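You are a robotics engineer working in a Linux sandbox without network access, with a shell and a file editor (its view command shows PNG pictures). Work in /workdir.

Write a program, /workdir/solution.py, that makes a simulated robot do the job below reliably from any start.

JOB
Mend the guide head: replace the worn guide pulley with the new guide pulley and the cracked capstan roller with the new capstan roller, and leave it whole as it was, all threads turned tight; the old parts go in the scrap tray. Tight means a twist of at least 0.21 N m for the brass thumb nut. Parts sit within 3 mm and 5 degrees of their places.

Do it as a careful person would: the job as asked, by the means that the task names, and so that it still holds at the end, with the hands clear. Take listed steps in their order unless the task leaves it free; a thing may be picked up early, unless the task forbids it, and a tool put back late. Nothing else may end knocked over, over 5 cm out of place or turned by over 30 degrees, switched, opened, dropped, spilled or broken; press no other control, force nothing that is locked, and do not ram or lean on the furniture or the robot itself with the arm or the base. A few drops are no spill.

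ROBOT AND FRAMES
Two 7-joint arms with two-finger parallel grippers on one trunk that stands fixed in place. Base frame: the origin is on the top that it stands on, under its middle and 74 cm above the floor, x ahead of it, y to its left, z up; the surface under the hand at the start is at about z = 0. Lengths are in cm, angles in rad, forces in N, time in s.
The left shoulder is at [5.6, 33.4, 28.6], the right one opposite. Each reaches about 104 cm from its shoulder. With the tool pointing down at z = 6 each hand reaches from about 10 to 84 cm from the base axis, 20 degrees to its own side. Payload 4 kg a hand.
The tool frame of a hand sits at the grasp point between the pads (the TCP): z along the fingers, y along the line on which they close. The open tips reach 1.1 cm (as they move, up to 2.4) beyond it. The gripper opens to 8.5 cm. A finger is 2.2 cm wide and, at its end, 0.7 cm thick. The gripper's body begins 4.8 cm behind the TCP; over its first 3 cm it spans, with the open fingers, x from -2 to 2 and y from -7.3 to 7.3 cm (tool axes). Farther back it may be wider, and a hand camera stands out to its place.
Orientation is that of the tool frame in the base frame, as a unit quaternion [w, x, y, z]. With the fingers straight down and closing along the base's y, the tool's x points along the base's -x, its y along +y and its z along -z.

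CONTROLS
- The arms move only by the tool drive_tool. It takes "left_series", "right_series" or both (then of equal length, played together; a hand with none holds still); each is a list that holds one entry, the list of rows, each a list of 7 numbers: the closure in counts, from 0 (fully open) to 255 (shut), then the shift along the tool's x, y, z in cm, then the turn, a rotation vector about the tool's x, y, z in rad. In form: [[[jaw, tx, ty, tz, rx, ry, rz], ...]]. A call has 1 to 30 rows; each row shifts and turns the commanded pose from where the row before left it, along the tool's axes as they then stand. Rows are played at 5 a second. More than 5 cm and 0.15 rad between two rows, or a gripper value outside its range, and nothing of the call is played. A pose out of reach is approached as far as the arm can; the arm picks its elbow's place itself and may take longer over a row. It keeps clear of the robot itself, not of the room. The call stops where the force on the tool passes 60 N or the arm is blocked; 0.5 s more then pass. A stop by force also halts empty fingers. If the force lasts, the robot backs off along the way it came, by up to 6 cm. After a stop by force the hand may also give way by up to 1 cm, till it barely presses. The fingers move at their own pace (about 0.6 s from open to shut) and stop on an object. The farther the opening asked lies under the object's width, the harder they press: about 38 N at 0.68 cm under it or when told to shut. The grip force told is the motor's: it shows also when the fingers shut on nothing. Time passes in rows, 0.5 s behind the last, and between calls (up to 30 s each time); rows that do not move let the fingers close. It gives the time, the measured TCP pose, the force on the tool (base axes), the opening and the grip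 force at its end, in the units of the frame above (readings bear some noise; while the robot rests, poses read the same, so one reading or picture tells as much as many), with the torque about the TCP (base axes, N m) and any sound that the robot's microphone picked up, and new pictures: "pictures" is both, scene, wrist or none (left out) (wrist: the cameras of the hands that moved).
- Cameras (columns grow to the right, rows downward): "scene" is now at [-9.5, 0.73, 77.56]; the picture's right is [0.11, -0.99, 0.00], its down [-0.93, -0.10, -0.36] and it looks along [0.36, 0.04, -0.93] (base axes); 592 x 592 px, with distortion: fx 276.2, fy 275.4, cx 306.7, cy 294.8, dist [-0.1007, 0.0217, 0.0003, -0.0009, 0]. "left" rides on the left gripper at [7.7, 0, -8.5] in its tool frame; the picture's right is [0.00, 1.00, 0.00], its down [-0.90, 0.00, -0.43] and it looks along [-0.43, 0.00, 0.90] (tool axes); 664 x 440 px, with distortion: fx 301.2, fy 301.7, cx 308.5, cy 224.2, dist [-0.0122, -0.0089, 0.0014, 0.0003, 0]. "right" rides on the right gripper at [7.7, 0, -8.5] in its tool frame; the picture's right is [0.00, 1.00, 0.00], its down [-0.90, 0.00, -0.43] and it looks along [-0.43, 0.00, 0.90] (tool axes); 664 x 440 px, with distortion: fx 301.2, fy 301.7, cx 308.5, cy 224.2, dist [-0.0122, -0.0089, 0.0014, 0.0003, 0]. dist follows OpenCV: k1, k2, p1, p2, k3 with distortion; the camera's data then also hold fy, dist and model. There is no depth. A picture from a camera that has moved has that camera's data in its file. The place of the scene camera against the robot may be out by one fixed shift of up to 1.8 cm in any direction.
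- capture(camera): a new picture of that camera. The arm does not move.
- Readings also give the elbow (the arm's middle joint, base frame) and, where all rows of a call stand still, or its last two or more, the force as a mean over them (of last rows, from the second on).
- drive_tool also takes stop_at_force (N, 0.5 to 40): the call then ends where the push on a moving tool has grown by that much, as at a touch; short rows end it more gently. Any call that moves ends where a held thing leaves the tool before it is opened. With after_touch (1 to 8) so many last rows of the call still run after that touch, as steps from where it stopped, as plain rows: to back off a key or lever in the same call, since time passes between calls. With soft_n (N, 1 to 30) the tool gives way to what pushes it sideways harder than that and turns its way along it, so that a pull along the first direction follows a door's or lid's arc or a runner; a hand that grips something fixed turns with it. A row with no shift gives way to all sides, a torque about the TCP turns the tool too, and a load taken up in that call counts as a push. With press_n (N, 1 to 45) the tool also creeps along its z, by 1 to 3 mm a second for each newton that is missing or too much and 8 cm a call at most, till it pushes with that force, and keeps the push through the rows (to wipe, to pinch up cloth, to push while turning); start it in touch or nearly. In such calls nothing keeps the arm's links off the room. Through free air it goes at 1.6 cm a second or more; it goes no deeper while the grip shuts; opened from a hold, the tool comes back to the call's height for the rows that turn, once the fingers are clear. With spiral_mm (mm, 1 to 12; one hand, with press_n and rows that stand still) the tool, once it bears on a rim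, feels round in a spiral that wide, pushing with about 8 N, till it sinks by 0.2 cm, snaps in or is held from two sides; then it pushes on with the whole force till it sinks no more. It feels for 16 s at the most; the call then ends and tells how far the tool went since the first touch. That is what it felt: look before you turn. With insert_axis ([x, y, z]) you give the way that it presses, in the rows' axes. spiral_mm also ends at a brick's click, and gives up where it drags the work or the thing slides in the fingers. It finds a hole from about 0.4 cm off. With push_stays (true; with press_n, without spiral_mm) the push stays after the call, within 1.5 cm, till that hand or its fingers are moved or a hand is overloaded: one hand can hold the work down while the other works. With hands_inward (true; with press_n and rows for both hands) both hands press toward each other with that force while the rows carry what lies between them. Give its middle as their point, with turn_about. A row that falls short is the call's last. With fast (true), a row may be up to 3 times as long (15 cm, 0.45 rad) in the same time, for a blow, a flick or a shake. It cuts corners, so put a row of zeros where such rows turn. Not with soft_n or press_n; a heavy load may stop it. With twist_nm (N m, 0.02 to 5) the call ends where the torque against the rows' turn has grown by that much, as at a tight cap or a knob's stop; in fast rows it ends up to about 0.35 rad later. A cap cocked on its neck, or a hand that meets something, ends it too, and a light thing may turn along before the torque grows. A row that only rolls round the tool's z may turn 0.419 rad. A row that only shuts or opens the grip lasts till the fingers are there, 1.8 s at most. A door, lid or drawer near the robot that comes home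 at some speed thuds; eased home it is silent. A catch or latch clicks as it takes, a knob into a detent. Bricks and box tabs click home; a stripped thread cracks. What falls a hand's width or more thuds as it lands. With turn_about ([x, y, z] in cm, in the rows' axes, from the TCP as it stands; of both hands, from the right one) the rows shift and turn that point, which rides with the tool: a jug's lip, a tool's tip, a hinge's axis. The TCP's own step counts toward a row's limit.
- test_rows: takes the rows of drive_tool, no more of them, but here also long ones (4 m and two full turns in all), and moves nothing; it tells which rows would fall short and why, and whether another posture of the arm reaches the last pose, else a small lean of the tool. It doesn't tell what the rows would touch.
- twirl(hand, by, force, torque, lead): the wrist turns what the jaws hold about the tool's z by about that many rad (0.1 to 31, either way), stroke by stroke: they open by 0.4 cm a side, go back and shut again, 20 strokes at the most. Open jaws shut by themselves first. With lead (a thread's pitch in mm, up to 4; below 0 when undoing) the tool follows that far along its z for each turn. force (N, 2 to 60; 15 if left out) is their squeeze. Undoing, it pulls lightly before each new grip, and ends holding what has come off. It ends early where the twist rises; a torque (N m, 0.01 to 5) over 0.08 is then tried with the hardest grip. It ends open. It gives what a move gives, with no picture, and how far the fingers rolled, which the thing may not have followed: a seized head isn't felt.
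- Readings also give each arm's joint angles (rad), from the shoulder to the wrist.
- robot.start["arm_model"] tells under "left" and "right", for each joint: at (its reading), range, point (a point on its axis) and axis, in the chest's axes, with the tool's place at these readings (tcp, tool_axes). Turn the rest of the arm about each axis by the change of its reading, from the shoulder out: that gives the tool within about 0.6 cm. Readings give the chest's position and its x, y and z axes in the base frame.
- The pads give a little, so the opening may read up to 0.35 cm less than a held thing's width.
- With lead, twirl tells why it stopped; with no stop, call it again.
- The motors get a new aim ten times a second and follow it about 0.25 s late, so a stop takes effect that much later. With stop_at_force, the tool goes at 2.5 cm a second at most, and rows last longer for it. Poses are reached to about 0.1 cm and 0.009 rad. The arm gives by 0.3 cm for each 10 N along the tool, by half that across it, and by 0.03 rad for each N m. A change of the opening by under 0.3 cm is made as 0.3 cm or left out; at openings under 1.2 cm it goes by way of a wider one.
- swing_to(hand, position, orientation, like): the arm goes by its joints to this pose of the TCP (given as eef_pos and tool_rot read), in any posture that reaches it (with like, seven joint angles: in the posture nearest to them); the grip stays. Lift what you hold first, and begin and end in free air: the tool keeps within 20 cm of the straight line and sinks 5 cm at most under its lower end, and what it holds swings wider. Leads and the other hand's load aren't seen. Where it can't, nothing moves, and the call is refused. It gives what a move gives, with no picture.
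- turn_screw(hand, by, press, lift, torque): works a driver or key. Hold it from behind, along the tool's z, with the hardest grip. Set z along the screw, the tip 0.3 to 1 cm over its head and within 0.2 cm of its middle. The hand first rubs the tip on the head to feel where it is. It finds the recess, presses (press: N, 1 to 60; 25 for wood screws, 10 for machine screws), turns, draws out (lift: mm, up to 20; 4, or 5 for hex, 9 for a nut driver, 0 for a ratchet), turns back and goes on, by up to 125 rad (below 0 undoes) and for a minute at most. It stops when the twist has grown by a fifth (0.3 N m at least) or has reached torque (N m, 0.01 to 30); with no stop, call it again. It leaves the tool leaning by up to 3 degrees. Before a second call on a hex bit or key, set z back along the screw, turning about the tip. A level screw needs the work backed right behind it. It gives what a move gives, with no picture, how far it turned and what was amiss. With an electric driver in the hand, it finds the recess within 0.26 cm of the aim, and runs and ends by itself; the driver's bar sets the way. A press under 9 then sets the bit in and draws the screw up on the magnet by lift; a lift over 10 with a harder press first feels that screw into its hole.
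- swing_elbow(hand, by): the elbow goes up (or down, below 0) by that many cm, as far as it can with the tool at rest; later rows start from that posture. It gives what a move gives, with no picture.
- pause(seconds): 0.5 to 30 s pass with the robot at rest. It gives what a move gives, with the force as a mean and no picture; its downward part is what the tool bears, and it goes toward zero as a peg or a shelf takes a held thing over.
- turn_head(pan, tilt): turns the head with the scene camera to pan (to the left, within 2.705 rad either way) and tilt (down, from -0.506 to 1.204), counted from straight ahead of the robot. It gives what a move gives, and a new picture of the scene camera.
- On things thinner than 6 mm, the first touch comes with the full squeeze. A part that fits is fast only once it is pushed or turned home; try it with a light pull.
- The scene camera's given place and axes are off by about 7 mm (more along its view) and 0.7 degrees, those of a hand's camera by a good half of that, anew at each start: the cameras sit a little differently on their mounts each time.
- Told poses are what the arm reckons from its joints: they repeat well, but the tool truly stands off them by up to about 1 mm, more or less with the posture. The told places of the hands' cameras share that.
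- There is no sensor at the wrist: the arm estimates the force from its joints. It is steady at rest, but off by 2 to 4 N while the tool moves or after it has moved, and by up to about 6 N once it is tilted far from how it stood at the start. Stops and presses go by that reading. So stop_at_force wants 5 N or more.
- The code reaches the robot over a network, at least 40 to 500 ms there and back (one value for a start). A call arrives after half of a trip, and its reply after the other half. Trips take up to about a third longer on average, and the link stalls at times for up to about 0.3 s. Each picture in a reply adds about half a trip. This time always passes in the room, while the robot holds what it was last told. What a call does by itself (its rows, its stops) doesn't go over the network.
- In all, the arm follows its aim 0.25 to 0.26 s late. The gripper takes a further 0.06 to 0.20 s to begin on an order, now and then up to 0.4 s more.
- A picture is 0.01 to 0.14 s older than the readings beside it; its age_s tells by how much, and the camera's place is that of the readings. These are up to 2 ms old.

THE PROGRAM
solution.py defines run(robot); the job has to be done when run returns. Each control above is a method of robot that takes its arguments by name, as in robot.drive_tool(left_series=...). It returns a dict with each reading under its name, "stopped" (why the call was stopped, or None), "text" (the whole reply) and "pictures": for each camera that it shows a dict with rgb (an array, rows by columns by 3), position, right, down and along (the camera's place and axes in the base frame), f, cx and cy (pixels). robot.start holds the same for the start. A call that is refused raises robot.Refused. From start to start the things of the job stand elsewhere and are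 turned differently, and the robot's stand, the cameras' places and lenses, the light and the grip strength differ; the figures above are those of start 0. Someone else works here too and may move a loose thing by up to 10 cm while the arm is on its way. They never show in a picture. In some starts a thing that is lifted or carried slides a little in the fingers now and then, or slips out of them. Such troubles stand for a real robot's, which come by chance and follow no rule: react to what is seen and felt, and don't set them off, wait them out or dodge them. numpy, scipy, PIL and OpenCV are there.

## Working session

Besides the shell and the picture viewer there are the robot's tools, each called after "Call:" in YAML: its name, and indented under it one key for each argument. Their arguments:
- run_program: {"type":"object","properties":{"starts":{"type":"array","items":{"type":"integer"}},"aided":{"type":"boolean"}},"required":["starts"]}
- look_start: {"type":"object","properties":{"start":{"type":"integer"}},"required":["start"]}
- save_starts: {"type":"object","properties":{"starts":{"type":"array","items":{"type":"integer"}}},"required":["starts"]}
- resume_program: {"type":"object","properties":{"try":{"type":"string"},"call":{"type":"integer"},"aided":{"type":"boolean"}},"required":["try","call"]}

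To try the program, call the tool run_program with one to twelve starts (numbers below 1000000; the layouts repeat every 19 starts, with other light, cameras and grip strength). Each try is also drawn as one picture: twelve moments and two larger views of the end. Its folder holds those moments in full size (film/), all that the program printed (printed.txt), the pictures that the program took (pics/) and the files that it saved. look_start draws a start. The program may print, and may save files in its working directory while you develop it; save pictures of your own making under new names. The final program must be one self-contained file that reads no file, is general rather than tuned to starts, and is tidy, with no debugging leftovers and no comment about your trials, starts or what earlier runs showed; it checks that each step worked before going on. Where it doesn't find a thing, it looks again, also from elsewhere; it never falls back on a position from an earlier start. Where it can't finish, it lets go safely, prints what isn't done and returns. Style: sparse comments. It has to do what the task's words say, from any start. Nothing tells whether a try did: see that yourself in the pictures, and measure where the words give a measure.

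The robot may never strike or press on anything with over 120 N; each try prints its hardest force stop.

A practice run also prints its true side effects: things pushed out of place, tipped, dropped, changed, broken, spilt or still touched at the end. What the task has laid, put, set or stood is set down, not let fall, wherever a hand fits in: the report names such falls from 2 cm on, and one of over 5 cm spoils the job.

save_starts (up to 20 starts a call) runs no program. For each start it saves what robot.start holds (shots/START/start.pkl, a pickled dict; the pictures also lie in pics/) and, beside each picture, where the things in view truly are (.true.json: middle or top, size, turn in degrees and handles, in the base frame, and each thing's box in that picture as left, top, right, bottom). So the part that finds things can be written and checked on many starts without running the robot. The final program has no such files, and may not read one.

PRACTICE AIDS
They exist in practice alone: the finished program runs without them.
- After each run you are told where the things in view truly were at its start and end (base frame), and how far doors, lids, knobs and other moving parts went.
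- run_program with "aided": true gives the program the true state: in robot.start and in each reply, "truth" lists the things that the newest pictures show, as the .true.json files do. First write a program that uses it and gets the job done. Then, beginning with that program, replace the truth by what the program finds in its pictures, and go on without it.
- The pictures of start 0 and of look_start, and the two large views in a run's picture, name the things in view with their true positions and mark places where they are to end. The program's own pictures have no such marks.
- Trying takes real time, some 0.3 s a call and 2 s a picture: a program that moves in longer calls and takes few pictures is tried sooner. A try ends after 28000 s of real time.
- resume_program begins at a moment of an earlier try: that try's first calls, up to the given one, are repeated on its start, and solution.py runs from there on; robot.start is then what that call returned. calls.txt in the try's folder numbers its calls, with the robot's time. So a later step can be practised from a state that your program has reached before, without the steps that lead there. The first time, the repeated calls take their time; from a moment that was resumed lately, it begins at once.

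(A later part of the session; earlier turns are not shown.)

```bash
cd /workdir; sed -n 1,480p dev/job.py
```

```text
from hand import *

ROLLER_SEAT, BAR_SEAT, NUT_SEAT = 1.2, 3.6, 4.6
PIN_TOP, STUD_TOP, THREAD_TOP = 4.3, 5.3, 5.2
PLATE_TOP, TRAY_FLOOR = 0.8, 0.4
LEAD = 0.1 / (2 * np.pi)
STROKE = 265 * DEG
TIGHT = 0.28
LEANS = np.array([0, -15, 15, -25, 30, -35, 45, 60]) * DEG

Grip = namedtuple('Grip', 'cost room hand turn lean along opening')


class Part:
    """`seat` is its place in the plate's frame, `pos` and `axes` where it lies while it is loose.
    It counts as `fallen` till it has been seen to lie flat."""

    def __init__(self, name, shape, colour, seat, mounted):
        self.name, self.shape, self.colour, self.mounted = name, shape, colour, mounted
        self.seat = np.array(seat, float)
        self.pos, self.axes, self.fallen = None, np.eye(3), False
        self.misses, self.failed_grips = 0, []


def box_gap(points, origin, turn, half, radius):
    """Level distance of points from a rounded box, below zero inside."""
    beyond = np.abs((points[..., :2] - origin[:2]) @ turned(up(turn))[:2, :2]) - half
    return np.linalg.norm(np.maximum(beyond, 0), axis=-1) + np.minimum(beyond.max(-1), 0) - radius


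def hand_balls(opening):
    """The gripper as balls in the tool frame: x, y, z, radius."""
    tip, side = tip_reach(opening), opening / 2
    finger = [(0.6, side + 0.4, tip - 0.5, 0.6), (-0.6, side + 0.4, tip - 0.5, 0.6), (0, side + 0.9, tip - 2.5, 1.2),
              (0, side + 1.6, tip - 5, 1.5), (0, side / 2 + 3.4, -6, 2.0)]
    body = [(0, 0, -10, 4.5), (7.7, 0, -9.5, 3.5), (0, 0, -18, 5.0), (0, 0, -28, 5.0)]
    return np.array([(x, sign * y, z, r) for x, y, z, r in finger for sign in (-1, 1)] + body)


def grasp_point(shape, origin, axes, rot):
    """Where the TCP goes to take a part, with the lowest corner of the fingers just over its lowest point."""
    fingers, middle = rot[:, 2], middle_of(shape, origin, axes)
    height = origin[2] - hang_of(shape._replace(half=(0, 0)), axes) \
        + shape.grip * -fingers[2] + 1.1 * np.linalg.norm(fingers[:2])
    return middle - fingers * max((middle[2] - height) / fingers[2], shape.grip - shape.height / 2 - 0.35)


def span_of(shape, axes, rot):
    """The opening at which fingers turned like this stop on a part."""
    return shape.height if abs(rot[:, 1] @ axes[:, 2]) > 0.7 else shape.width


def tilt_of(axes):
    return float(np.arccos(np.clip(axes[2, 2], -1, 1)))


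def resting_leans(shape, axes):
    """For a part with these axes in the tool frame, the leans to set it down with, as (cost, lean), best first.
    It should come to lie flat; failing that, it should at least stand on its edge."""
    if shape is BAR:
        level = np.arctan(axes[2, 0] / axes[0, 0])
        return [(1.2 * abs(level), level)]
    upright, options = np.arctan2(axes[0, 2], -axes[2, 2]), []
    for lean in set(np.clip(wrap(upright + np.arange(-180, 180, 15) * DEG), LEANS.min(), LEANS.max())):
        tilt = tilt_of(tool_axes(0, lean) @ axes) / DEG
        tilt = tilt if shape is NUT else min(tilt, 180 - tilt)
        cost = tilt / 20 if tilt < 32 else 3.5 + abs(tilt - 90) / 10 if abs(tilt - 90) < 13 else 8
        options.append((cost + 1.2 * abs(lean), lean))
    return sorted(options)


class Job:
    def __init__(self, robot):
        self.robot = robot
        self.hands = [Hand(robot, side, self.room_for) for side in ('right', 'left')]
        self.hand = self.worker = self.hands[0]
        self.plate = self.tray = self.table = None
        self.scene_fix = np.zeros(6)
        self.clutter = []
        self.nuts = [Part('brass thumb nut', NUT, 'yellow', (end * STUD_PITCH, 0, NUT_SEAT), True) for end in (1, -1)]
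        self.bar = Part('bridge bar', BAR, 'blue', (0, 0, BAR_SEAT), True)
        self.worn = Part('worn guide pulley', PULLEY, 'yellow', (PIN_PITCH, 0, ROLLER_SEAT), True)
        self.sound = Part('sound guide pulley', PULLEY, 'white', (-PIN_PITCH, 0, ROLLER_SEAT), True)
        self.cracked = Part('cracked capstan roller', CAPSTAN, 'brown', (0, 0, ROLLER_SEAT), True)
        self.pulley = Part('new guide pulley', PULLEY, 'white', self.worn.seat, False)
        self.capstan = Part('new capstan roller', CAPSTAN, 'orange', self.cracked.seat, False)
        self.parts = [*self.nuts, self.bar, self.worn, self.sound, self.cracked, self.pulley, self.capstan]

    # ---- Where things are

    def seat_of(self, part):
        return placed(self.plate, part.seat)

    def pose_of(self, part):
        return (self.seat_of(part), turned(up(self.plate[2]))) if part.mounted else (part.pos, part.axes)

    def others(self, part):
        """The parts other than this one whose places are known."""
        return [other for other in self.parts
                if other not in (part, self.hand.held) and (other.mounted or other.pos is not None)]

    def tray_gap(self, points):
        return box_gap(points, self.tray, self.tray[2], TRAY.half, TRAY.radius)

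    def plate_gap(self, points):
        return box_gap(points, self.plate, self.plate[2], (11.8, 4.5), 0)

    def floor_at(self, point):
        return TRAY_FLOOR if self.tray_gap(point) < 0 else PLATE_TOP if self.plate_gap(point) < 0 else 0.0

    def room_at(self, points):
        """The level distances from all fixed obstacles and from the large ones, the leaflets, which lean away."""
        if not self.table:
            return np.inf, np.inf
        corner, cell, maps = self.table

        def read(room, xy):
            return room[tuple(np.moveaxis(np.clip(np.round((xy - corner) / cell).astype(int), 0, len(room) - 1), -1, 0))]

        xy, height = points[..., :2], points[..., 2:]
        return read(maps[0], xy), np.maximum(read(maps[1], xy), read(maps[1], xy - height * (0.5, 0)))

    def room_for(self, pos, rot):
        """The gap between an open hand and the large obstacles, which it clears at parking height."""
        balls = hand_balls(8.5)
        return np.min(self.room_at(pos + balls[:, :3] @ rot.T)[1] - balls[:, 3]) if pos[2] < PARK - 5 else np.inf

    def has_room(self, pos, rot):
        """Tells whether the hand and its camera keep off the large obstacles, the mast and the other arm."""
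        other = next(hand for hand in self.hands if hand is not self.hand)
        places = np.array([pos, pos + 7.7 * rot[:, 0]])
        return self.room_for(pos, rot) > 0 and min(other.radius(places)) > 16 and min(np.hypot(*places.T[:2])) > 12

    def clearance(self, points, radii, but):
        """The least gap between sets of balls and all that stands on the table."""
        gaps = [(self.plate_gap(points), PLATE_TOP), (np.abs(self.tray_gap(points)) - 0.2, TRAY.height)]
        gaps += [(box_gap(points, spot, 0, (0, 0), 2.6), 2.2) for spot in self.clutter]
        for along, radius, top in ((STUD_PITCH, 0.8, STUD_TOP), (PIN_PITCH, 0.5, PIN_TOP), (0, 0.5, PIN_TOP)):
            gaps += [(box_gap(points, placed(self.plate, (x, 0, 0)), 0, (0, 0), radius), top) for x in {along, -along}]
        for part in self.others(but):
            origin, axes = self.pose_of(part)
            gaps.append((box_gap(points, origin, heading(axes[:, 0]), part.shape.half, part.shape.radius),
                         origin[2] + part.shape.height))
        least = np.min([np.where(points[..., 2] > top, np.hypot(np.maximum(gap, 0), points[..., 2] - top), gap)
                        for gap, top in gaps], axis=0)
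        small, large = self.room_at(points)
        small = np.maximum(np.hypot(small, np.maximum(points[..., 2] - 4, 0)) - radii, -0.5)
        return np.min(np.minimum(np.minimum(least, large) - radii, small), axis=-1)

    # ---- Looking

    def use(self, hand):
        if hand is not self.hand:
            self.hand.park()
            self.hand = hand
        if self.table and not hand.fix.any():
            self.calibrate()
        return hand

    def use_nearest(self, point, reach):
        """The working hand if a point is within this reach of it, else the nearer hand."""
        near = self.worker.radius(point) < reach
        return self.use(self.worker if near else min(self.hands, key=lambda hand: hand.radius(point)))

    def overview(self, pan=0.0, tilt=1.2):
        return View(self.robot.turn_head(pan=pan, tilt=tilt)['pictures']['scene'], self.scene_fix)

    def look_over(self, point, height=LOOK, wrist=None):
        """A hand camera's picture of a point, from as nearly above it as the arm has reach and room."""
        hand, radius = self.hand, self.hand.radius(point)
        spot = np.append(hand.shoulder + (point[:2] - hand.shoulder) * np.clip(radius, 26, 66) / radius, height)
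        if wrist is None:
            wrist = np.clip(hand.wrist_for(spot, hand.attitude()[0]), -2.2, 2.2) if 22 < radius < 66 else 0.0
        yaw, lean = hand.yaw_for(spot, wrist), 0.0 if radius < 66 else 20 * DEG * np.sign(np.cos(wrist))
        if self.has_room(spot, tool_axes(yaw, lean)):
            return self.look_from(spot, yaw, lean)
        return self.look_from(*min(self.stands(point, height), default=(np.append(spot[:2], PARK), yaw),
                                   key=lambda stand: np.linalg.norm(stand[0] - spot) + abs(wrap(stand[1] - yaw))))

    def look_from(self, spot, yaw, lean=0.0):
        if not self.hand.held:
            self.hand.jaw = 0
        self.hand.travel(spot, yaw, lean)
        return self.hand.look()

    def stands(self, point, height):
        """Places round a point, as (spot, yaw), where the hand has the reach and the room to face it."""
        hand, found = self.hand, []
        for yaw in hand.yaw_for(point, np.linspace(-2.5, 2.5, 13)):
            spots = [np.append(point[:2] - back * unit(yaw), height) for back in (3, 7, 11)]
            found += [(spot, yaw) for spot in spots if 25 < hand.radius(spot) < 68
                      and abs(hand.wrist_for(spot, yaw)) < 2.55 and self.has_room(spot, tool_axes(yaw))][:1]
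        return found

    def look_round(self, point, height):
        """Pictures of a point from three sides that lie far apart."""
        stands = next((found for z in (height, PARK) if len(found := self.stands(point, z)) > 2), [])
        stands, views, yaws = stands[::1 if self.hand.wrist < 0 else -1], [], []
        while stands and len(views) < 3:
            gaps = [min([2.0] + [abs(wrap(yaw - before)) for before in yaws]) for _, yaw in stands]
            spot, yaw = stands.pop(np.argmax(gaps))
            if self.hand.reaches(self.hand.route(spot, yaw)):
                with contextlib.suppress(Trouble):
                    views.append(self.look_from(spot, yaw))
                    yaws.append(yaw)
        if len(views) < 2:
            raise Trouble('it cannot be seen from two sides')
        return views

    def survey(self):
        """Finds the guide head, the tray and the new parts, and calibrates the working hand's camera."""
        for hand in self.hands[::-1]:
            hand.park()
        for pan, tilt in ((0.0, 1.2), (0.5, 1.1), (-0.5, 1.1), (0.0, 0.9)):
            scene = self.overview(pan, tilt)
            bars = blue_strips(scene, (30, 0), 45, NUT_SEAT, (14, 26))
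            for xy, turn, _ in sorted(bars, key=lambda bar: np.linalg.norm(bar[0] - (25, 0)))[:2]:
                if self.confirm_plate(np.append(xy, turn)):
                    self.scene_fix = np.append(scene.told[1].T @ np.append(self.plate[:2] - xy, 0), np.zeros(3))
                    self.tell_pulleys_apart(self.calibrate())
                    return self.map_table(scene.adjust(self.scene_fix))
        raise Trouble('the guide head was not found')

    def confirm_plate(self, guess):
        studs = placed(guess, [nut.seat for nut in self.nuts])
        self.worker = min(self.hands, key=lambda hand: np.sum(np.maximum(np.abs(hand.radius(studs) - 45) - 24, 0)))
        hand = self.use(self.worker)
        if abs(hand.wrist_for(guess, guess[2])) > np.pi / 2:
            guess[2] += np.pi
        for wrist in (hand.wrist_for(guess, guess[2]), 0.0, 2.0):
            self.plate = seek_plate(self.look_over(guess, 22, wrist), guess, 6)
            if self.plate is not None:
                return True
        hand.park()
        return False

    def end_view(self, end):
        """A picture of one end of the plate, taken with the hand as it is turned for its work there."""
        self.hand.travel(placed(self.plate, (end * SCREWS[-1, 0] + 2.0, 0, CLOSE)), self.plate[2])
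        return self.hand.look()

    def calibrate(self):
        """Works out how the hand's camera sits, from the plate's screws seen from all round. Gives the pictures."""
        hand, sweep = self.hand, -np.sign(self.hand.wrist_for(self.plate, self.plate[2]))
        views = [self.look_over(self.plate, height, sweep * wrist)
                 for wrist, height in ((-2.2, 14), (-2.2, 22), (0.0, 21), (1.1, 16), (2.2, 22))]
        views += [self.end_view(end) for end in (1, -1) if hand is self.worker]
        sightings = [screw for view in views for screw in find_screws(view, self.plate, 1.5)]
        if len(sightings) < 10:
            raise Trouble('too few of the plate\'s screws were seen')
        plate, fix, miss = fit_plate(sightings, self.plate, hand.fix, calibrate=True)
        if miss > 0.7:
            raise Trouble('the hand camera could not be calibrated')
        self.plate, hand.fix = plate, fix
        return [view.adjust(fix) for view in views]

    def tell_pulleys_apart(self, views):
        """The worn pulley is the yellowed one."""
        flanks = np.array([(x, y, 2.2) for x in (-0.6, 0, 0.6) for y in (-1.9, 1.9)])
        ends = [placed(self.plate, part.seat + flanks) for part in (self.worn, self.sound)]
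        tones = np.sum([[np.median(warmth(view.colours(end))) for end in ends]
                        for view in views if view.sees(np.vstack(ends)).all()], axis=0)
        if tones[0] < tones[1]:
            self.worn.seat, self.sound.seat = self.sound.seat, self.worn.seat
        self.pulley.seat = self.worn.seat

    def map_table(self, scene):
        """Places the tray and the new parts, and keeps all else that isn't bare table as fixed obstacles."""
        views = (self.look_over(self.plate[:2] + offset, 30) for offset in ((0, 22), (0, -22), (-15, 0)))
        if not any(self.seek_tray(view, self.plate, 45) for view in itertools.chain([scene], views)):
            raise Trouble('the scrap tray was not found')
        cell = 0.5
        image, points = scene.plan(self.plate, 55, 0, cell)
        foot, middle, top = (points + (scene.eye - points) * height / scene.eye[2] for height in (0, 3, 6))
        known = (self.plate_gap(top) < 0) | (self.plate_gap(foot) < 2.5)
        known |= (self.tray_gap(foot) < 2.5) | (self.tray_gap(middle) < 2.5)
        for part in (self.pulley, self.capstan):
            part.pos = next(iter(self.hints(scene, part)), None)
            for level in (foot, middle) if part.pos is not None else ():
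                known |= box_gap(level, part.pos, 0, (0, 0), part.shape.radius) < 2.5
        free = bare_table(image, np.linalg.norm(points[..., :2] - self.plate[:2], axis=-1) < 25, known)
        small, large = (ndimage.binary_opening(~free, np.ones((size, size))) for size in (3, 15))
        large &= points[..., 0] > self.plate[0]
        self.table = points[0, 0, :2], cell, [ndimage.distance_transform_edt(~mask) * cell for mask in (small, large)]

    def seek_tray(self, view, centre, reach):
        """Notes the tray's pose if a picture shows it near a point."""
        image, points = view.plan(centre, reach, 2.5, 0.25)
        guesses = [] if self.tray is None else [(self.tray[:2], self.tray[2], 0)]
        for level in (0.2, 0.32, 0.45):
            guesses += patches(redness(image) > level, points, (13, 22), (9, 17))
        fits = [fit_outline([view], np.append(xy, 0), turned(up(turn)), TRAY.outline, TRAY.tone, (1, 1, 0, 0, 0, 0.1))
                for xy, turn, _ in guesses]
        self.log('tray', [(fit.origin[:2], round(heading(fit.axes[:, 0]) / DEG), round(fit.agreement, 2), fit.points) for fit in fits])
        fits = [fit for fit in fits if fit.agreement > 0.35 and fit.points > 60]
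        if fits:
            best = max(fits, key=lambda fit: fit.agreement - 0.02 * np.linalg.norm(fit.origin[:2] - centre[:2]))
            self.tray = np.append(best.origin[:2], heading(best.axes[:, 0]))
        return bool(fits)

    def hints(self, view, part):
        """Where a picture shows something like a part, likeliest first."""
        shape = part.shape
        if shape is BAR:
            strips = blue_strips(view, self.plate, 48, 1.0, (8, 28))
            strips.sort(key=lambda strip: abs(strip[2] - 23) + 0.3 * np.linalg.norm(strip[0] - self.plate[:2]))
            return [point for strip in strips if self.room_at(point := np.append(strip[0], 0))[1] > 0][:4]
        image, points = view.plan(self.plate, 55, shape.height, 0.3)
        lit = np.maximum(grey(image), 0.85)
        tone = np.minimum(lit, 1.2) - warmth(image) if part.colour == 'white' else np.minimum(brassiness(image), 0.4)
        radii, levels = ((1.4, 2.6), (1, 0)) if shape is NUT else ((1.1, shape.radius, shape.radius + 1.3), (None, 1, 0))
        found = []
        for point, score in peaks(view, likeness(tone, radii, levels, 0.3), points, 0.35, 60):
            colour = colour_name(view.colours(point + ring(0.5 if shape is NUT else 1.7, 0)[0]))
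            around = np.log(view.colours(point + ring(shape.radius + 2.0, 0)[0]) + 0.05)
            on_table = np.mean((np.ptp(around, axis=1) < 0.1) & (grey(around) < 0.17))
            if colour == part.colour and not self.belongs_to_other(view, point, part, 2.0):
                found.append((score + on_table - 0.004 * np.linalg.norm(point[:2] - self.plate[:2]), point))
        found = [np.append(point[:2], 0) for _, point in sorted(found, key=lambda entry: -entry[0])]
        return [point for point in found if self.room_at(point)[1] > 0][:4]

    def belongs_to_other(self, view, point, part, within):
        """Tells whether a known part of the same colour lies on the line of sight to a point."""
        way = (point - view.eye) / np.linalg.norm(point - view.eye)
        return any(np.linalg.norm(np.cross(middle_of(other.shape, *self.pose_of(other)) - view.eye, way)) < within
                   for other in self.others(part) if other.colour == part.colour)

    def spot(self, view, part, centre, reach):
        """Looks for a part that lies flat near a point, and notes its pose if it is there."""
        shape, found = part.shape, []
        last = [] if part.pos is None else [(part.pos.copy(), part.axes, part.colour)]
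        for origin, axes, colour in sight(view, shape, centre, reach, self.floor_at(centre)) + last:
            expected = part.pos is not None and np.linalg.norm(origin[:2] - part.pos[:2]) < 1.0
            if not (colour == part.colour or expected) or self.belongs_to_other(view, origin + up(shape.height), part, 1.5):
                continue
            ray = view.eye - origin - up(shape.height)
            origin += ray * (self.floor_at(origin) - origin[2]) / ray[2]
            if axes[:, 0] @ part.axes[:, 0] < 0:
                axes = axes * [-1, -1, 1]
            fit = fit_outline([view], origin, axes, shape.outline, shape.tone, (0.6, 0.6, 0, 0, 0, 0.05 * (shape is BAR)))
            if fit.agreement > 0.55:
                found.append(fit)
        if found:
            best = max(found, key=lambda fit: fit.agreement - 0.02 * np.linalg.norm(fit.origin[:2] - centre[:2]))
            part.pos, part.axes = best.origin, best.axes
        return bool(found)

    def study(self, part, point, reach):
        """Looks from three sides for a part that may lie anyhow near a point, and notes its pose if it is there."""
        shape = part.shape
        self.use_nearest(point, 60)
        views = self.look_round(point, 30 if shape is BAR else CLOSE + reach / 2)
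        taken = np.array([middle_of(other.shape, *self.pose_of(other)) for other in self.others(part)])
        if shape is BAR:
            poses = bar_poses(views, point)
        else:
            heaped = min(self.plate_gap(point), self.tray_gap(point)) < reach + 1
            poses = disc_poses(views, shape, point, reach, np.arange(0, 5.3 if heaped else 1.1, 0.75), taken)
        spread = (0.5, 0.5, 0.5, 0.3, 0.3, 0.1 * (shape is BAR))
        fits = [fit_outline(views, origin, axes, shape.body, shape.tone, spread, axes, (5, 3, 2))
                for origin, axes in poses[:12]]
        fits = [fit for fit in fits if fit.agreement > 0.5 and fit.points > 100 and self.has_colour(views, part, fit)
                and np.linalg.norm(taken - middle_of(shape, fit.origin, fit.axes), axis=1).min() > 1.4]
        if not fits:
            return False
        origin, axes, _, _ = max(fits, key=lambda fit: (fit.agreement - 0.35) * fit.points)
        if shape is not NUT and axes[2, 2] < 0:
            origin, axes = origin + axes[:, 2] * shape.height, axes * [1, -1, -1]
        gap = origin[2] - hang_of(shape, axes) - self.floor_at(origin)
        tilted = (abs(axes[2, 0]) > 0.03 or tilt_of(axes) > 20 * DEG) if shape is BAR else tilt_of(axes) > 8 * DEG
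        part.fallen = tilted or gap > 0.4
        part.pos, part.axes = origin - up(gap if gap < 0.4 else 0), axes
        if not part.fallen:
            part.pos[2], part.axes = self.floor_at(origin), turned(up(heading(axes[:, 0])))
        return True

    def has_colour(self, views, part, fit):
        inside = fit.origin + ring(0.7 * part.shape.radius, part.shape.height * 0.6)[0] @ fit.axes.T
        colour = colour_name(np.vstack([view.colours(inside) for view in views]))
        return part is self.bar or colour == part.colour or {colour, part.colour} == {'yellow', 'brown'}

    def find(self, part):
        """Looks where a loose part was last seen, then where the head camera suggests, then all over."""
        def places():
            if part.pos is not None:
                yield part.pos, 26 if part.fallen else LOOK
            self.hand.park()
            for point in self.hints(self.overview(), part)[:3]:
                yield point, LOOK
            for x, y in ((-12, 0), (-12, 20), (5, 20), (5, 0), (5, -22), (-12, -22)):
                yield self.plate + (x, y, 0), 28

        studied = []
        for point, height in places():
            try:
                self.use_nearest(point, 60 if part.fallen else 80)
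                view = self.look_over(point, height)
                if not part.fallen and self.spot(view, part, point, 14):
                    return
                hints = self.hints(view, part)
                suspects = [(hint, 3) for hint in hints if np.linalg.norm(hint[:2] - point[:2]) < 9][:2]
                suspects += [(point, 6)] * (point is part.pos) + [(hint, 3) for hint in hints[:2]]
                for suspect, reach in sorted(suspects, key=lambda entry: self.room_at(entry[0])[0] == 0):
                    if reach > 3 or all(np.linalg.norm(suspect - before) > 2 for before in studied):
                        studied.append(suspect)
                        if self.study(part, suspect, reach):
                            return
            except Trouble as trouble:
                print(f'looking for the {part.name}: {trouble}')
        raise Trouble('it was not found')

    def note_neighbours(self, part):
        near = [other for other in self.others(part) if not (other.mounted or other.fallen)
                and np.linalg.norm(other.pos - part.pos) < 12 + other.shape.half[0] + part.shape.half[0]]
        view = self.hand.look() if near else None
        for other in near:
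            self.spot(view, other, other.pos, 8)

    def measure_plate(self, part):
        """Takes the plate's pose anew from the screws nearest to a part's seat."""
        ends = (1, -1) if abs(part.seat[0]) < 1 else (np.sign(part.seat[0]),)
        for height in (22, 26, None):
            seen = [find_screws(self.end_view(end), self.plate, 1.2) for end in ends]
            if min(map(len, seen)) >= 2:
                pose, _, miss = fit_plate(sum(seen, []), self.plate, self.hand.fix)
                if miss < 1.0:
                    self.plate = pose
                    return
            if height:
                pose = seek_plate(self.look_over(self.plate, height), self.plate, 12)
                self.plate = self.plate if pose is None else pose
        raise Trouble('the plate could not be measured')

    def inspect(self):
        """Measures how the held part sits in the fingers; its depth is kept unless it has clearly slid."""
        hand = self.hand
        view, shape = hand.look(), hand.held.shape
        offset, axes = hand.hold

        def fit(slide, depth):
            return fit_outline([view], hand.pos + hand.rot @ (offset + slide), hand.rot @ axes, shape.outline,
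                               shape.tone, (0.4, 0.06, depth, 0.02, 0.1, 0.02 * (shape is BAR)), hand.rot)

        best = fit(0, 0.25)
        for slide in ((0.5, 0, 0), (-0.5, 0, 0), (0, 0, 0.6), (1, 0, 0), (-1, 0, 0), (0, 0, 1.2)):
            if best.agreement < 0.85:
                best = max(best._replace(points=1), fit(slide, 0.25)._replace(points=0),
                           key=lambda fit: fit.agreement + 0.03 * fit.points)
        slide = hand.rot.T @ (best.origin - hand.pos) - offset
        if abs(slide[2]) < 0.15 and shape is not BAR:
            best = fit(slide * [1, 1, 0], 0)
        if best.agreement > 0.5:
            hand.hold = hand.rot.T @ (best.origin - hand.pos), hand.rot.T @ best.axes
        return best.agreement > 0.5

    def check_seated(self, part):
        hand, shape = self.use(self.worker), part.shape
        hand.jaw = 0
        self.measure_plate(part)
        seat = self.seat_of(part)
        hand.travel(np.append(seat[:2], CLOSE + 2), self.plate[2])
        fit = fit_outline([hand.look()], seat, turned(up(self.plate[2])), shape.outline, shape.tone,
                          (0.15, 0.15, 0.25, 0, 0, 0.02 * (shape is BAR)))
        self.log('  seat error', fit.origin - seat)
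        return fit.agreement > 0.5 and np.abs(fit.origin - seat).max() < 0.35

    # ---- Taking and setting down

    def grip(self, part, origin, axes):
        hand, shape = self.hand, part.shape
        hand.set_jaws(SHUT)
        if abs(hand.width - span_of(shape, axes, hand.rot)) > 0.3:
            raise Trouble('the fingers did not close on it')
        offset = hand.rot.T @ (origin - hand.pos)
        offset[1] -= hand.rot[:, 1] @ (middle_of(shape, origin, axes) - hand.pos)
        hand.held, hand.hold, hand.span = part, (offset, hand.rot.T @ axes), hand.width

    def release(self):
        hand, part = self.hand, self.hand.held
        offset, axes = hand.hold
```

```bash
cd /workdir; sed -n 481,960p dev/job.py
```

```text
        part.pos = hand.pos + hand.rot @ offset
        part.axes = turned(up(heading(hand.rot @ axes[:, 0])))
        hand.held = None
        hand.set_jaws(jaw_for(part.shape.width + 1.2))
        hand.rise()

    def bearing_of(self, part):
        """The yaw that grips of a loose part are counted from, and the turns from it that take it squarely."""
        if part is self.bar:
            return heading(part.axes[:, 0]), (0, 180)
        if abs(part.axes[2, 2]) > np.cos(12 * DEG):
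            return self.plate[2], range(-180, 180, 15)
        return heading(part.axes[:, 2]), (0, 180, 90, -90) if abs(part.axes[2, 2]) < 0.25 else (0, 180)

    def grips(self, part):
        """The ways to take a loose part, best first: with room round the fingers, and fit to lay it flat."""
        shape, options = part.shape, []
        leans, alongs = (LEANS[:5], (0, -3, 3, -6, 6)) if shape is BAR else (LEANS, (0,))
        for turn, lean, along in itertools.product(self.bearing_of(part)[1], leans, alongs):
            grip = Grip(None, None, None, turn * DEG, lean, along, None)
            point, rot, yaw = self.grasp_pose(part, grip)
            effort = 1.6 * abs(lean) + 0.002 * abs(turn) + 0.2 * abs(along) + resting_leans(shape, rot.T @ part.axes)[0][0]
            effort += 1.5 * (not part.fallen and (lean != 0 or along != 0))
            effort += sum(2.0 for where, how in part.failed_grips if np.linalg.norm(where - point) < 2
                          and abs(how[:, 1] @ rot[:, 1]) > 0.9 and how[:, 2] @ rot[:, 2] > 0.98)
            for hand, slack in itertools.product(self.hands, (2.0, 1.0)):
                if 24.3 < hand.radius(point - HAND_LENGTH * rot[:, 2]) < 70 and abs(hand.wrist_for(point, yaw)) < 2.7:
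                    opening = span_of(shape, part.axes, rot) + slack
                    balls = hand_balls(opening)
                    room = self.clearance(point + balls[:, :3] @ rot.T, balls[:, 3], part)
                    cost = effort + 2.5 * (hand is not self.worker) + 1.5 * (2 - slack) \
                        + 8 * max(0.2 - room, 0) + 2 * max(1.0 - room, 0) + 0.2 * max(2.5 - room, 0)
                    options.append(grip._replace(cost=cost, room=room, hand=hand, opening=opening))
        return sorted(options, key=lambda grip: grip.cost)

    def grasp_pose(self, part, grip):
        yaw = self.bearing_of(part)[0] + grip.turn
        rot = tool_axes(yaw, grip.lean)
        return grasp_point(part.shape, part.pos + grip.along * part.axes[:, 0], part.axes, rot), rot, yaw

    def choose_grip(self, part):
        """The best of the grips that an arm can follow all the way down."""
        for grip in [grip for grip in self.grips(part) if grip.room > -0.8][:40]:
            point, _, yaw = self.grasp_pose(part, grip)
            if grip.hand.reaches(grip.hand.route(point, yaw, grip.lean, CLOSE)):
                if grip.hand is self.hand or self.use(grip.hand).reaches(grip.hand.route(point, yaw, grip.lean, CLOSE)):
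                    return grip
        raise Trouble('no hand reaches it')

    def grasp(self, part, grip):
        """Goes down on a loose part, following it with the camera, and lifts it."""
        hand, shape = self.use(grip.hand), part.shape
        hand.jaw = jaw_for(grip.opening)

        def look_again(allowed):
            before = part.pos
            if not part.fallen and (not self.spot(hand.look(), part, before, 3)
                                    or np.linalg.norm(part.pos - before) > allowed):
                part.misses += 1
                part.fallen = part.misses % 2 == 0
                raise Trouble('it is not where it was seen')
            return self.grasp_pose(part, grip)

        point, rot, yaw = self.grasp_pose(part, grip)
        hand.travel(point + up(7), yaw, grip.lean, CLOSE)
        point, rot, yaw = look_again(1.5)
        hand.shift(point + up(5 if part.fallen else shape.height + 0.8), rot)
        point, rot, yaw = look_again(0.5)
        hand.trim()
        part.failed_grips.append((point, rot))
        if hand.feel(point, 0.4, 8) and hand.feel(point, 0.3, 8):
            if not part.fallen or hand.pos[2] > point[2] + 1.0:
                raise Trouble('the fingers met something on the way down')
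            hand.shift(hand.pos + up(0.2))
        look_again(0.4)
        self.grip(part, part.pos, part.axes)
        if part.fallen and hand.feel(hand.aim + up(3), 0.4, 12):
            self.release()
            raise Trouble('it is wedged')
        part.failed_grips = []
        hand.rise()

    def pick_up(self, part):
        """Takes a part that has just been found, the right way up; one that lies otherwise is first laid flat."""
        for _ in range(5):
            on_seat = np.all(np.abs(part.pos - self.seat_of(part)) < (0.5, 0.5, 0.8))
            if part.shape is not NUT and on_seat and self.check_seated(part):
                part.mounted, part.fallen = True, False
                raise Trouble('it has slid down onto its seat')
            self.note_neighbours(part)
            self.grasp(part, self.choose_grip(part))
            if not part.fallen:
                return
            self.put_aside()
            self.find(part)
        raise Trouble('it could not be laid flat')

    def lift_off(self, part, lean=0.0):
        """Takes a roller or the bar off the guide head."""
        hand = self.use(self.worker)
        hand.jaw = jaw_for(part.shape.width + 1.8)
        self.measure_plate(part)
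        seat, axes = self.pose_of(part)
        point = grasp_point(part.shape, seat, axes, tool_axes(self.plate[2], lean))
        self.descend_to(point, self.plate[2], lean, part.shape.height + 0.8)
        self.grip(part, seat, axes)
        top = hand.aim + up((STUD_TOP if part is self.bar else PIN_TOP) - seat[2] + 0.4)
        part.mounted = False
        if hand.feel(top, 0.4, 10) and hand.feel(top, 0.3, 12):
            hand.feel(point)
            self.release()
            part.mounted = True
            raise Trouble('it does not come off')
        hand.rise()

    def descend_to(self, point, yaw, lean, clear):
        hand = self.hand
        hand.travel(point + up(clear + 0.8), yaw, lean)
        hand.shift(point + up(clear), tool_axes(yaw, lean))
        hand.trim()
        if hand.feel(point, 0.4, 8) and hand.feel(point, 0.3, 8):
            raise Trouble('the fingers met something on the way down')

    def free_spots(self, part, leans):
        """Places on the table for the held part, as (spot, yaw, lean), best first.
        The working hand has to be able to take it there again from straight above."""
        shape, hand, options = part.shape, self.hand, []
        spots = grid(self.plate, 33, 0, 1.5).reshape(-1, 3)
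        spots = spots[(np.abs(self.worker.radius(spots) - 47) < 17) & (self.tray_gap(spots) > 0) & (spots[:, 0] > 12)
                      & np.all([arm.radius(spots) > 21 for arm in self.hands], axis=0)]
        balls, points = hand_balls(shape.width + 2), spots + up(shape.grip)
        body = np.array([(x, 0, shape.grip - 0.5, shape.radius) for x in np.linspace(-1, 1, 9) * shape.half[0]])
        for (effort, lean), turn in itertools.product(leans, range(-180, 180, 30)):
            yaw = self.plate[2] + turn * DEG
            upright, rot = tool_axes(yaw), tool_axes(yaw, lean)
            room = np.min([self.clearance(points[:, None] + shown[:, :3] @ axes.T, shown[:, 3], part)
                           for shown, axes in ((body, upright), (balls, upright), (balls, rot))], axis=0)
            cost = effort + 0.04 * np.linalg.norm(spots[:, :2] - hand.pos[:2], axis=1) + 0.005 * abs(turn) \
                + 2 * np.maximum(1.5 - room, 0) + 0.4 * np.maximum(4 - room, 0)
            cost += 10 * (np.abs(hand.radius(points - HAND_LENGTH * rot[:, 2]) - 46) > 20)
            cost += [10 * (abs(hand.wrist_for(spot, yaw)) > 2.4) for spot in spots]
            options.append((cost.min(), spots[np.argmin(cost)], yaw, lean))
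        return [option[1:] for option in sorted(options, key=lambda option: option[0])]

    def put_aside(self):
        hand, part = self.hand, self.hand.held
        for spot, yaw, lean in self.free_spots(part, resting_leans(part.shape, hand.hold[1])[:3])[:20]:
            if hand.reaches(hand.route(spot - tool_axes(yaw, lean) @ hand.hold[0], yaw, lean)):
                return self.set_down(spot, yaw, lean)
        raise Trouble('there is no place for it within reach')

    def set_down(self, spot, yaw, lean):
        """Lowers the held part till it rests at a spot, lets go, and looks that it lies there."""
        hand, part, shape = self.hand, self.hand.held, self.hand.held.shape
        rot, height = tool_axes(yaw, lean), CARRY + (3 if part.fallen else 0)
        hand.travel(np.append((spot - rot @ hand.hold[0])[:2], height), yaw, lean, height)
        if not part.fallen:
            self.inspect()
        elif part is self.bar and hand.span < 1.5:
            rot = rot @ turned([38 * DEG, 0, 0])
            hand.shift(hand.aim, rot)
        offset, axes = hand.hold
        rest = spot - rot @ offset + up(hang_of(shape, rot @ axes))
        rest[2] = max(rest[2], spot[2] + tip_reach(hand.span) * np.cos(lean) + 1.1 * abs(np.sin(lean)))
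        hand.trim()
        if hand.feel(rest + up(1.0), 0.5, 8) and hand.feel(rest + up(1.0), 0.2) and hand.pos[2] > rest[2] + 1.4:
            self.clutter.append(spot[:2])
            raise Trouble('something lies where it was to go')
        hand.feel(rest - up(0.6 if part.fallen else 0.2))
        self.release()
        part.pos[2] = spot[2]
        hand.jaw = 0
        hand.rise(CLOSE + (6 if part is self.bar else 1))
        part.fallen = part.fallen or not self.spot(hand.look(), part, part.pos, 3)

    def take(self, part, lean=0.0):
        if self.hand.held is part:
            return
        if not part.mounted:
            self.find(part)
            self.pick_up(part)
        elif part.shape is NUT:
            self.unscrew(part)
        else:
            self.lift_off(part, lean)

    def can_work(self):
        hand = self.hand
        return hand is self.worker and not (hand.held and (hand.held.fallen or abs(hand.attitude()[1]) > 10 * DEG))

    def bring_over(self, part, height, yaw):
        """Brings a part, held squarely and level, to just over a height on its seat's axis.
        Gives the TCP's height over its foot."""
        if self.hand.held and not self.can_work():
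            self.put_aside()
        hand, shape = self.use(self.worker), part.shape
        self.measure_plate(part)
        for attempt in range(4):
            self.take(part)
            if self.can_work():
                hand.travel(np.append(self.seat_of(part)[:2], CARRY + 0.5), yaw)
                seen = self.inspect()
                offset, axes = hand.hold
                rot = tool_axes(yaw)
                rot = turned(np.cross(rot @ axes[:, 2], up(1))) @ rot
                if (seen or attempt) and abs(offset[0]) < (0.7 if shape is NUT else 1.0) \
                        and abs(offset[2] - shape.grip) < 0.6 and tilt_of(tool_axes(yaw) @ axes) < 9 * DEG:
                    break
            self.put_aside()
        else:
            raise Trouble('it does not sit squarely in the fingers')
        if shape is BAR:
            rot = turned(up(wrap(2 * (self.plate[2] - heading(rot @ axes[:, 0]))) / 2)) @ rot
        point = np.append(self.seat_of(part)[:2], height) - rot @ offset
        for above in (1.8, 1.2, 0.8, 0.4):
            hand.shift(point + up(above), rot)
        return point[2] - height

    # ---- The thumb nuts

    def rewind(self, point, stroke):
        """Opens the jaws round a nut and rolls the wrist back for the next stroke."""
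        hand = self.hand
        hand.held = None
        hand.jaw = jaw_for(NUT.width + 1.1)
        if hand.drive(hand.still() + hand.roll(-stroke / 2 - hand.sense * hand.wrist)):
            raise Trouble('the wrist was stopped')
        hand.trim(0.7)
        hand.follow(hand.line(point, tool_axes(hand.attitude()[0])))

    def is_caught(self):
        """A light pull on the held nut: tells whether the thread holds it."""
        hand = self.hand
        hand.drive(hand.still(3))
        start, before = hand.aim.copy(), hand.force[2]
        caught = hand.feel(start + up(0.6), 0.1)
        hand.drive(hand.still(3))
        self.log('pull', caught, hand.force[2] - before, hand.pos[2] - start[2])
        caught = caught or hand.force[2] - before < -5
        if caught:
            hand.follow(hand.line(np.append(hand.aim[:2], start[2])))
        return caught

    def unscrew(self, nut):
        hand = self.use(self.worker)
        hand.jaw = jaw_for(NUT.width + 1.8)
        self.measure_plate(nut)
        seat = self.seat_of(nut)
        self.descend_to(seat + up(NUT.grip), hand.yaw_for(seat, -hand.sense * STROKE / 2), 0.0, 2.3)
        turned_by = 0.0
        for _ in range(14):
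            hand.jaw = SHUT
            if hand.drive(hand.still() + hand.roll(STROKE, STROKE * LEAD)) or abs(hand.width - NUT.width) > 0.3:
                if hand.width < NUT.width - 1.3:
                    nut.mounted, nut.fallen, nut.pos = False, True, seat
                raise Trouble('the fingers lost the nut')
            turned_by += STROKE
            self.log('undo', turned_by / 2 / np.pi, hand.pos - seat, hand.width, hand.force, hand.wrist)
            if turned_by * LEAD > THREAD_TOP - NUT_SEAT + 0.04:
                hand.held, hand.hold, hand.span = nut, (up(NUT.grip), hand.rot.T), hand.width
                nut.mounted = False
                if not self.is_caught():
                    return hand.rise()
                nut.mounted = True
            self.rewind(seat + up(NUT.grip + min(turned_by * LEAD, THREAD_TOP - NUT_SEAT)), STROKE)
        raise Trouble('it does not come off its stud')

    def start_thread(self, nut):
        """Sets the nut on its stud and turns it, pressing lightly, till the thread holds it."""
        hand = self.worker
        height = self.bring_over(nut, STUD_TOP, hand.yaw_for(self.seat_of(nut), hand.sense * STROKE / 2))
        seat = self.seat_of(nut)
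        touched = hand.feel(np.append(hand.aim[:2], THREAD_TOP + height - 0.5), 0.12)
        self.log('touch', touched, hand.pos[2] - height, hand.pos + hand.rot @ hand.hold[0] - seat, hand.force)
        if not touched:
            raise Trouble('it did not meet its stud')
        hand.follow(hand.line(hand.aim - up(0.17)))
        self.log('press', hand.pos[2] - height, hand.force)
        hand.follow(hand.orbit(-STROKE, hand.aim + hand.aim_rot @ hand.hold[0], -STROKE * LEAD))
        self.log('first', hand.pos[2] - height, hand.pos + hand.rot @ hand.hold[0] - seat, hand.force, hand.reply['right_elbow'])
        hand.shift(hand.pos + up(0.1))
        if not self.is_caught():
            raise Trouble('the thread did not catch')
        hand.held, nut.mounted = None, True

    def regrip(self, nut, stroke):
        self.rewind(self.seat_of(nut) + up(NUT.grip + 0.1), -stroke)
        self.hand.set_jaws(SHUT)
        if abs(self.hand.width - NUT.width) > 0.3:
            raise Trouble('the fingers lost the nut')

    def spin_down(self, nut):
        for _ in range(int((THREAD_TOP - NUT_SEAT) / (STROKE * LEAD)) - 1):
            self.regrip(nut, STROKE)
            if self.hand.drive(self.hand.roll(-STROKE, -STROKE * LEAD)):
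                raise Trouble('the wrist was stopped')
            self.log('spin', self.hand.pos - self.seat_of(nut), self.hand.force, self.hand.reply['right_elbow'], self.hand.reply['right_grip_force'])

    def tighten(self, nut):
        """Turns on till the twist keeps rising at once. The pads' slip keeps the thread from harm."""
        hand, firm = self.hand, []
        for _ in range(12):
            self.regrip(nut, 90 * DEG)
            yaw = hand.attitude()[0]
            firm.append(bool(hand.drive(hand.roll(-25 * DEG, per_row=0.1), twist_nm=TIGHT)))
            self.log('test', wrap(yaw - hand.attitude()[0]) / DEG, hand.pos - self.seat_of(nut), hand.force, firm[-1], hand.reply['right_elbow'])
            hand.drive(hand.roll(-70 * DEG, per_row=0.2))
            if len(firm) > 3 and sum(firm[-4:]) >= 3:
                hand.set_jaws(jaw_for(NUT.width + 1.4))
                return hand.rise()
        raise Trouble('it does not come tight')

    # ---- The steps of the job

    def set_aside(self, part):
        if not part.mounted and not self.hand.held:
            self.find(part)
            ends = part.pos + np.outer((-1, 0, 1), part.axes[:, 0]) * part.shape.half[0]
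            if not part.fallen and min(*self.plate_gap(ends), *self.tray_gap(ends)) > part.shape.radius + 1:
                return
            self.pick_up(part)
        self.take(part)
        self.put_aside()
        if part.fallen:
            raise Trouble('it is not seen where it was put')

    def plan_scrap(self, part):
        """A free place in the tray, with the yaw and the least lean that reach it."""
        hand = self.hand
        spots = placed(self.tray, [(x, y, TRAY_FLOOR) for x in (-2.7, 2.7) for y in (-2.2, 2.2)])
        others = [other.pos for other in self.others(part) if not other.mounted and self.tray_gap(other.pos) < 0]
        spot = max(spots, key=lambda spot: min((np.linalg.norm(spot - pos) for pos in others), default=-hand.radius(spot)))
        yaw = min((self.tray[2] + turn for turn in (-np.pi / 2, np.pi / 2)), key=lambda yaw: abs(hand.wrist_for(spot, yaw)))
        for lean in np.array([0, 12, -12, 22, -22, 30, -30]) * DEG:
            rot = tool_axes(yaw, lean)
            point = grasp_point(part.shape, spot, np.eye(3), rot)
            if 26 < hand.radius(point - HAND_LENGTH * rot[:, 2]) < 69 and hand.reaches(hand.route(point, yaw, lean)):
                return spot, yaw, lean
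        raise Trouble('the tray is out of reach')

    def locate_tray(self):
        if not any(self.seek_tray(self.look_over(self.tray, height), self.tray, 24) for height in (LOOK + 2, 30)):
            raise Trouble('the scrap tray was not found')

    def in_tray(self, part):
        middle = middle_of(part.shape, part.pos, part.axes)
        return self.tray_gap(middle) < -1.0 and middle[2] < TRAY.height + 1

    def scrap(self, part):
        if not self.hand.held:
            self.use(self.worker)
        self.locate_tray()
        if not part.mounted and not self.hand.held:
            self.find(part)
            if self.in_tray(part) and (part.fallen or max((grip.room for grip in self.grips(part)), default=0) < 0.4):
                return
            self.pick_up(part)
        self.take(part, self.plan_scrap(part)[2] if part.mounted else 0.0)
        self.set_down(*self.plan_scrap(part))
        if part.fallen:
            self.find(part)
        self.locate_tray()
        if not self.in_tray(part):
            raise Trouble('it does not lie in the tray')

    def mount(self, part):
        """Slides a roller onto its pin, or the bar onto the studs."""
        if part.mounted:
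            return
        mouth = STUD_TOP if part is self.bar else PIN_TOP
        height = self.bring_over(part, mouth, self.plate[2])
        hand, seat = self.hand, self.seat_of(part)
        self.log('hover', hand.pos + hand.rot @ hand.hold[0] - seat)

        def push(force):
            hand.feel(np.append(hand.aim[:2], seat[2] + height - 0.5), force=force)
            self.log('push', hand.pos[2] - height - seat[2], hand.force, hand.reply['stopped'])
            return hand.pos[2] - height - seat[2]

        left = push(6)
        if left > mouth - seat[2] - 0.4 and part is not self.bar:
            hand.drive(hand.still(3), press_n=8, spiral_mm=4)
            left = hand.pos[2] - height - seat[2]
        if 0.25 < left < mouth - seat[2] - 0.4:
            push(12)
        self.inspect()
        offset, axes = hand.hold
        self.log('seated', hand.pos + hand.rot @ offset - seat, tilt_of(hand.rot @ axes) / DEG)
        if abs((hand.pos + hand.rot @ offset)[2] - seat[2]) > 0.35 \
                or tilt_of(hand.rot @ axes) > (2 if part is self.bar else 5) * DEG:
            raise Trouble('it did not go home')
        self.release()
        part.mounted = self.check_seated(part)
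        part.fallen = not part.mounted
        if part.fallen:
            raise Trouble('it is not seen on its seat')

    def screw_on(self, nut):
        if not (nut.mounted and self.check_seated(nut)):
            self.start_thread(nut)
            self.spin_down(nut)
        self.tighten(nut)
        if not self.check_seated(nut):
            raise Trouble('it is not seen on its seat')

    def verify(self):
        self.use(self.worker)
        self.locate_tray()
        for part in (self.worn, self.cracked):
            self.find(part)
            if not self.in_tray(part):
                self.scrap(part)
        if not self.check_seated(self.bar):
            raise Trouble('the guide head does not look whole')

    def recover(self):
        """Brings the hand up, with its part if it still has it."""
        hand, part = self.hand, self.hand.held
        if part and hand.width < hand.span - 0.6:
            part.pos, part.fallen, hand.held = np.append(hand.pos[:2], 0), True, None
        if not hand.held:
            hand.set_jaws(min(hand.jaw, jaw_for(hand.width + 1.2)))
        if hand.stuck:
            hand.work_free()
            if hand.held:
                self.put_aside()
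                hand.untwist()
        hand.rise()

    def persist(self, step, *parts, tries=8):
        for attempt in range(tries):
            try:
                if attempt:
                    self.recover()
                return step(*parts)
            except (Trouble, self.robot.Refused) as trouble:
                print(f'{step.__name__} {" ".join(part.name for part in parts)}: {trouble}')
        raise Trouble('it kept going wrong')

    def log(self, *what):
        pass

    def steps(self):
        return [('find the guide head, the tray and the new parts', self.survey),
                *[('take off a thumb nut', self.set_aside, nut) for nut in self.nuts],
                ('take off the bridge bar', self.set_aside, self.bar),
                ('scrap the worn guide pulley', self.scrap, self.worn),
                ('fit the new guide pulley', self.mount, self.pulley),
                ('scrap the cracked capstan roller', self.scrap, self.cracked),
                ('fit the new capstan roller', self.mount, self.capstan),
                ('refit the bridge bar', self.mount, self.bar),
                *[('screw a thumb nut tight', self.screw_on, nut) for nut in self.nuts],
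                ('check the finished work', self.verify)]

    def withdraw(self):
        self.recover()
        if self.hand.held:
            self.put_aside()
        self.hand.park()

    def run(self):
        todo = self.steps()
        try:
            while todo:
                self.log('STEP', todo[0][0])
                self.persist(*todo[0][1:])
                todo.pop(0)
        except Trouble:
            print('Not done: ' + '; '.join(step[0] for step in todo))
        try:
            self.persist(self.withdraw, tries=3)
        except Trouble:
            print('The hand could not be withdrawn.')
        if not todo:
            print('The guide head is mended.')


def run(robot):
    Job(robot).run()
```

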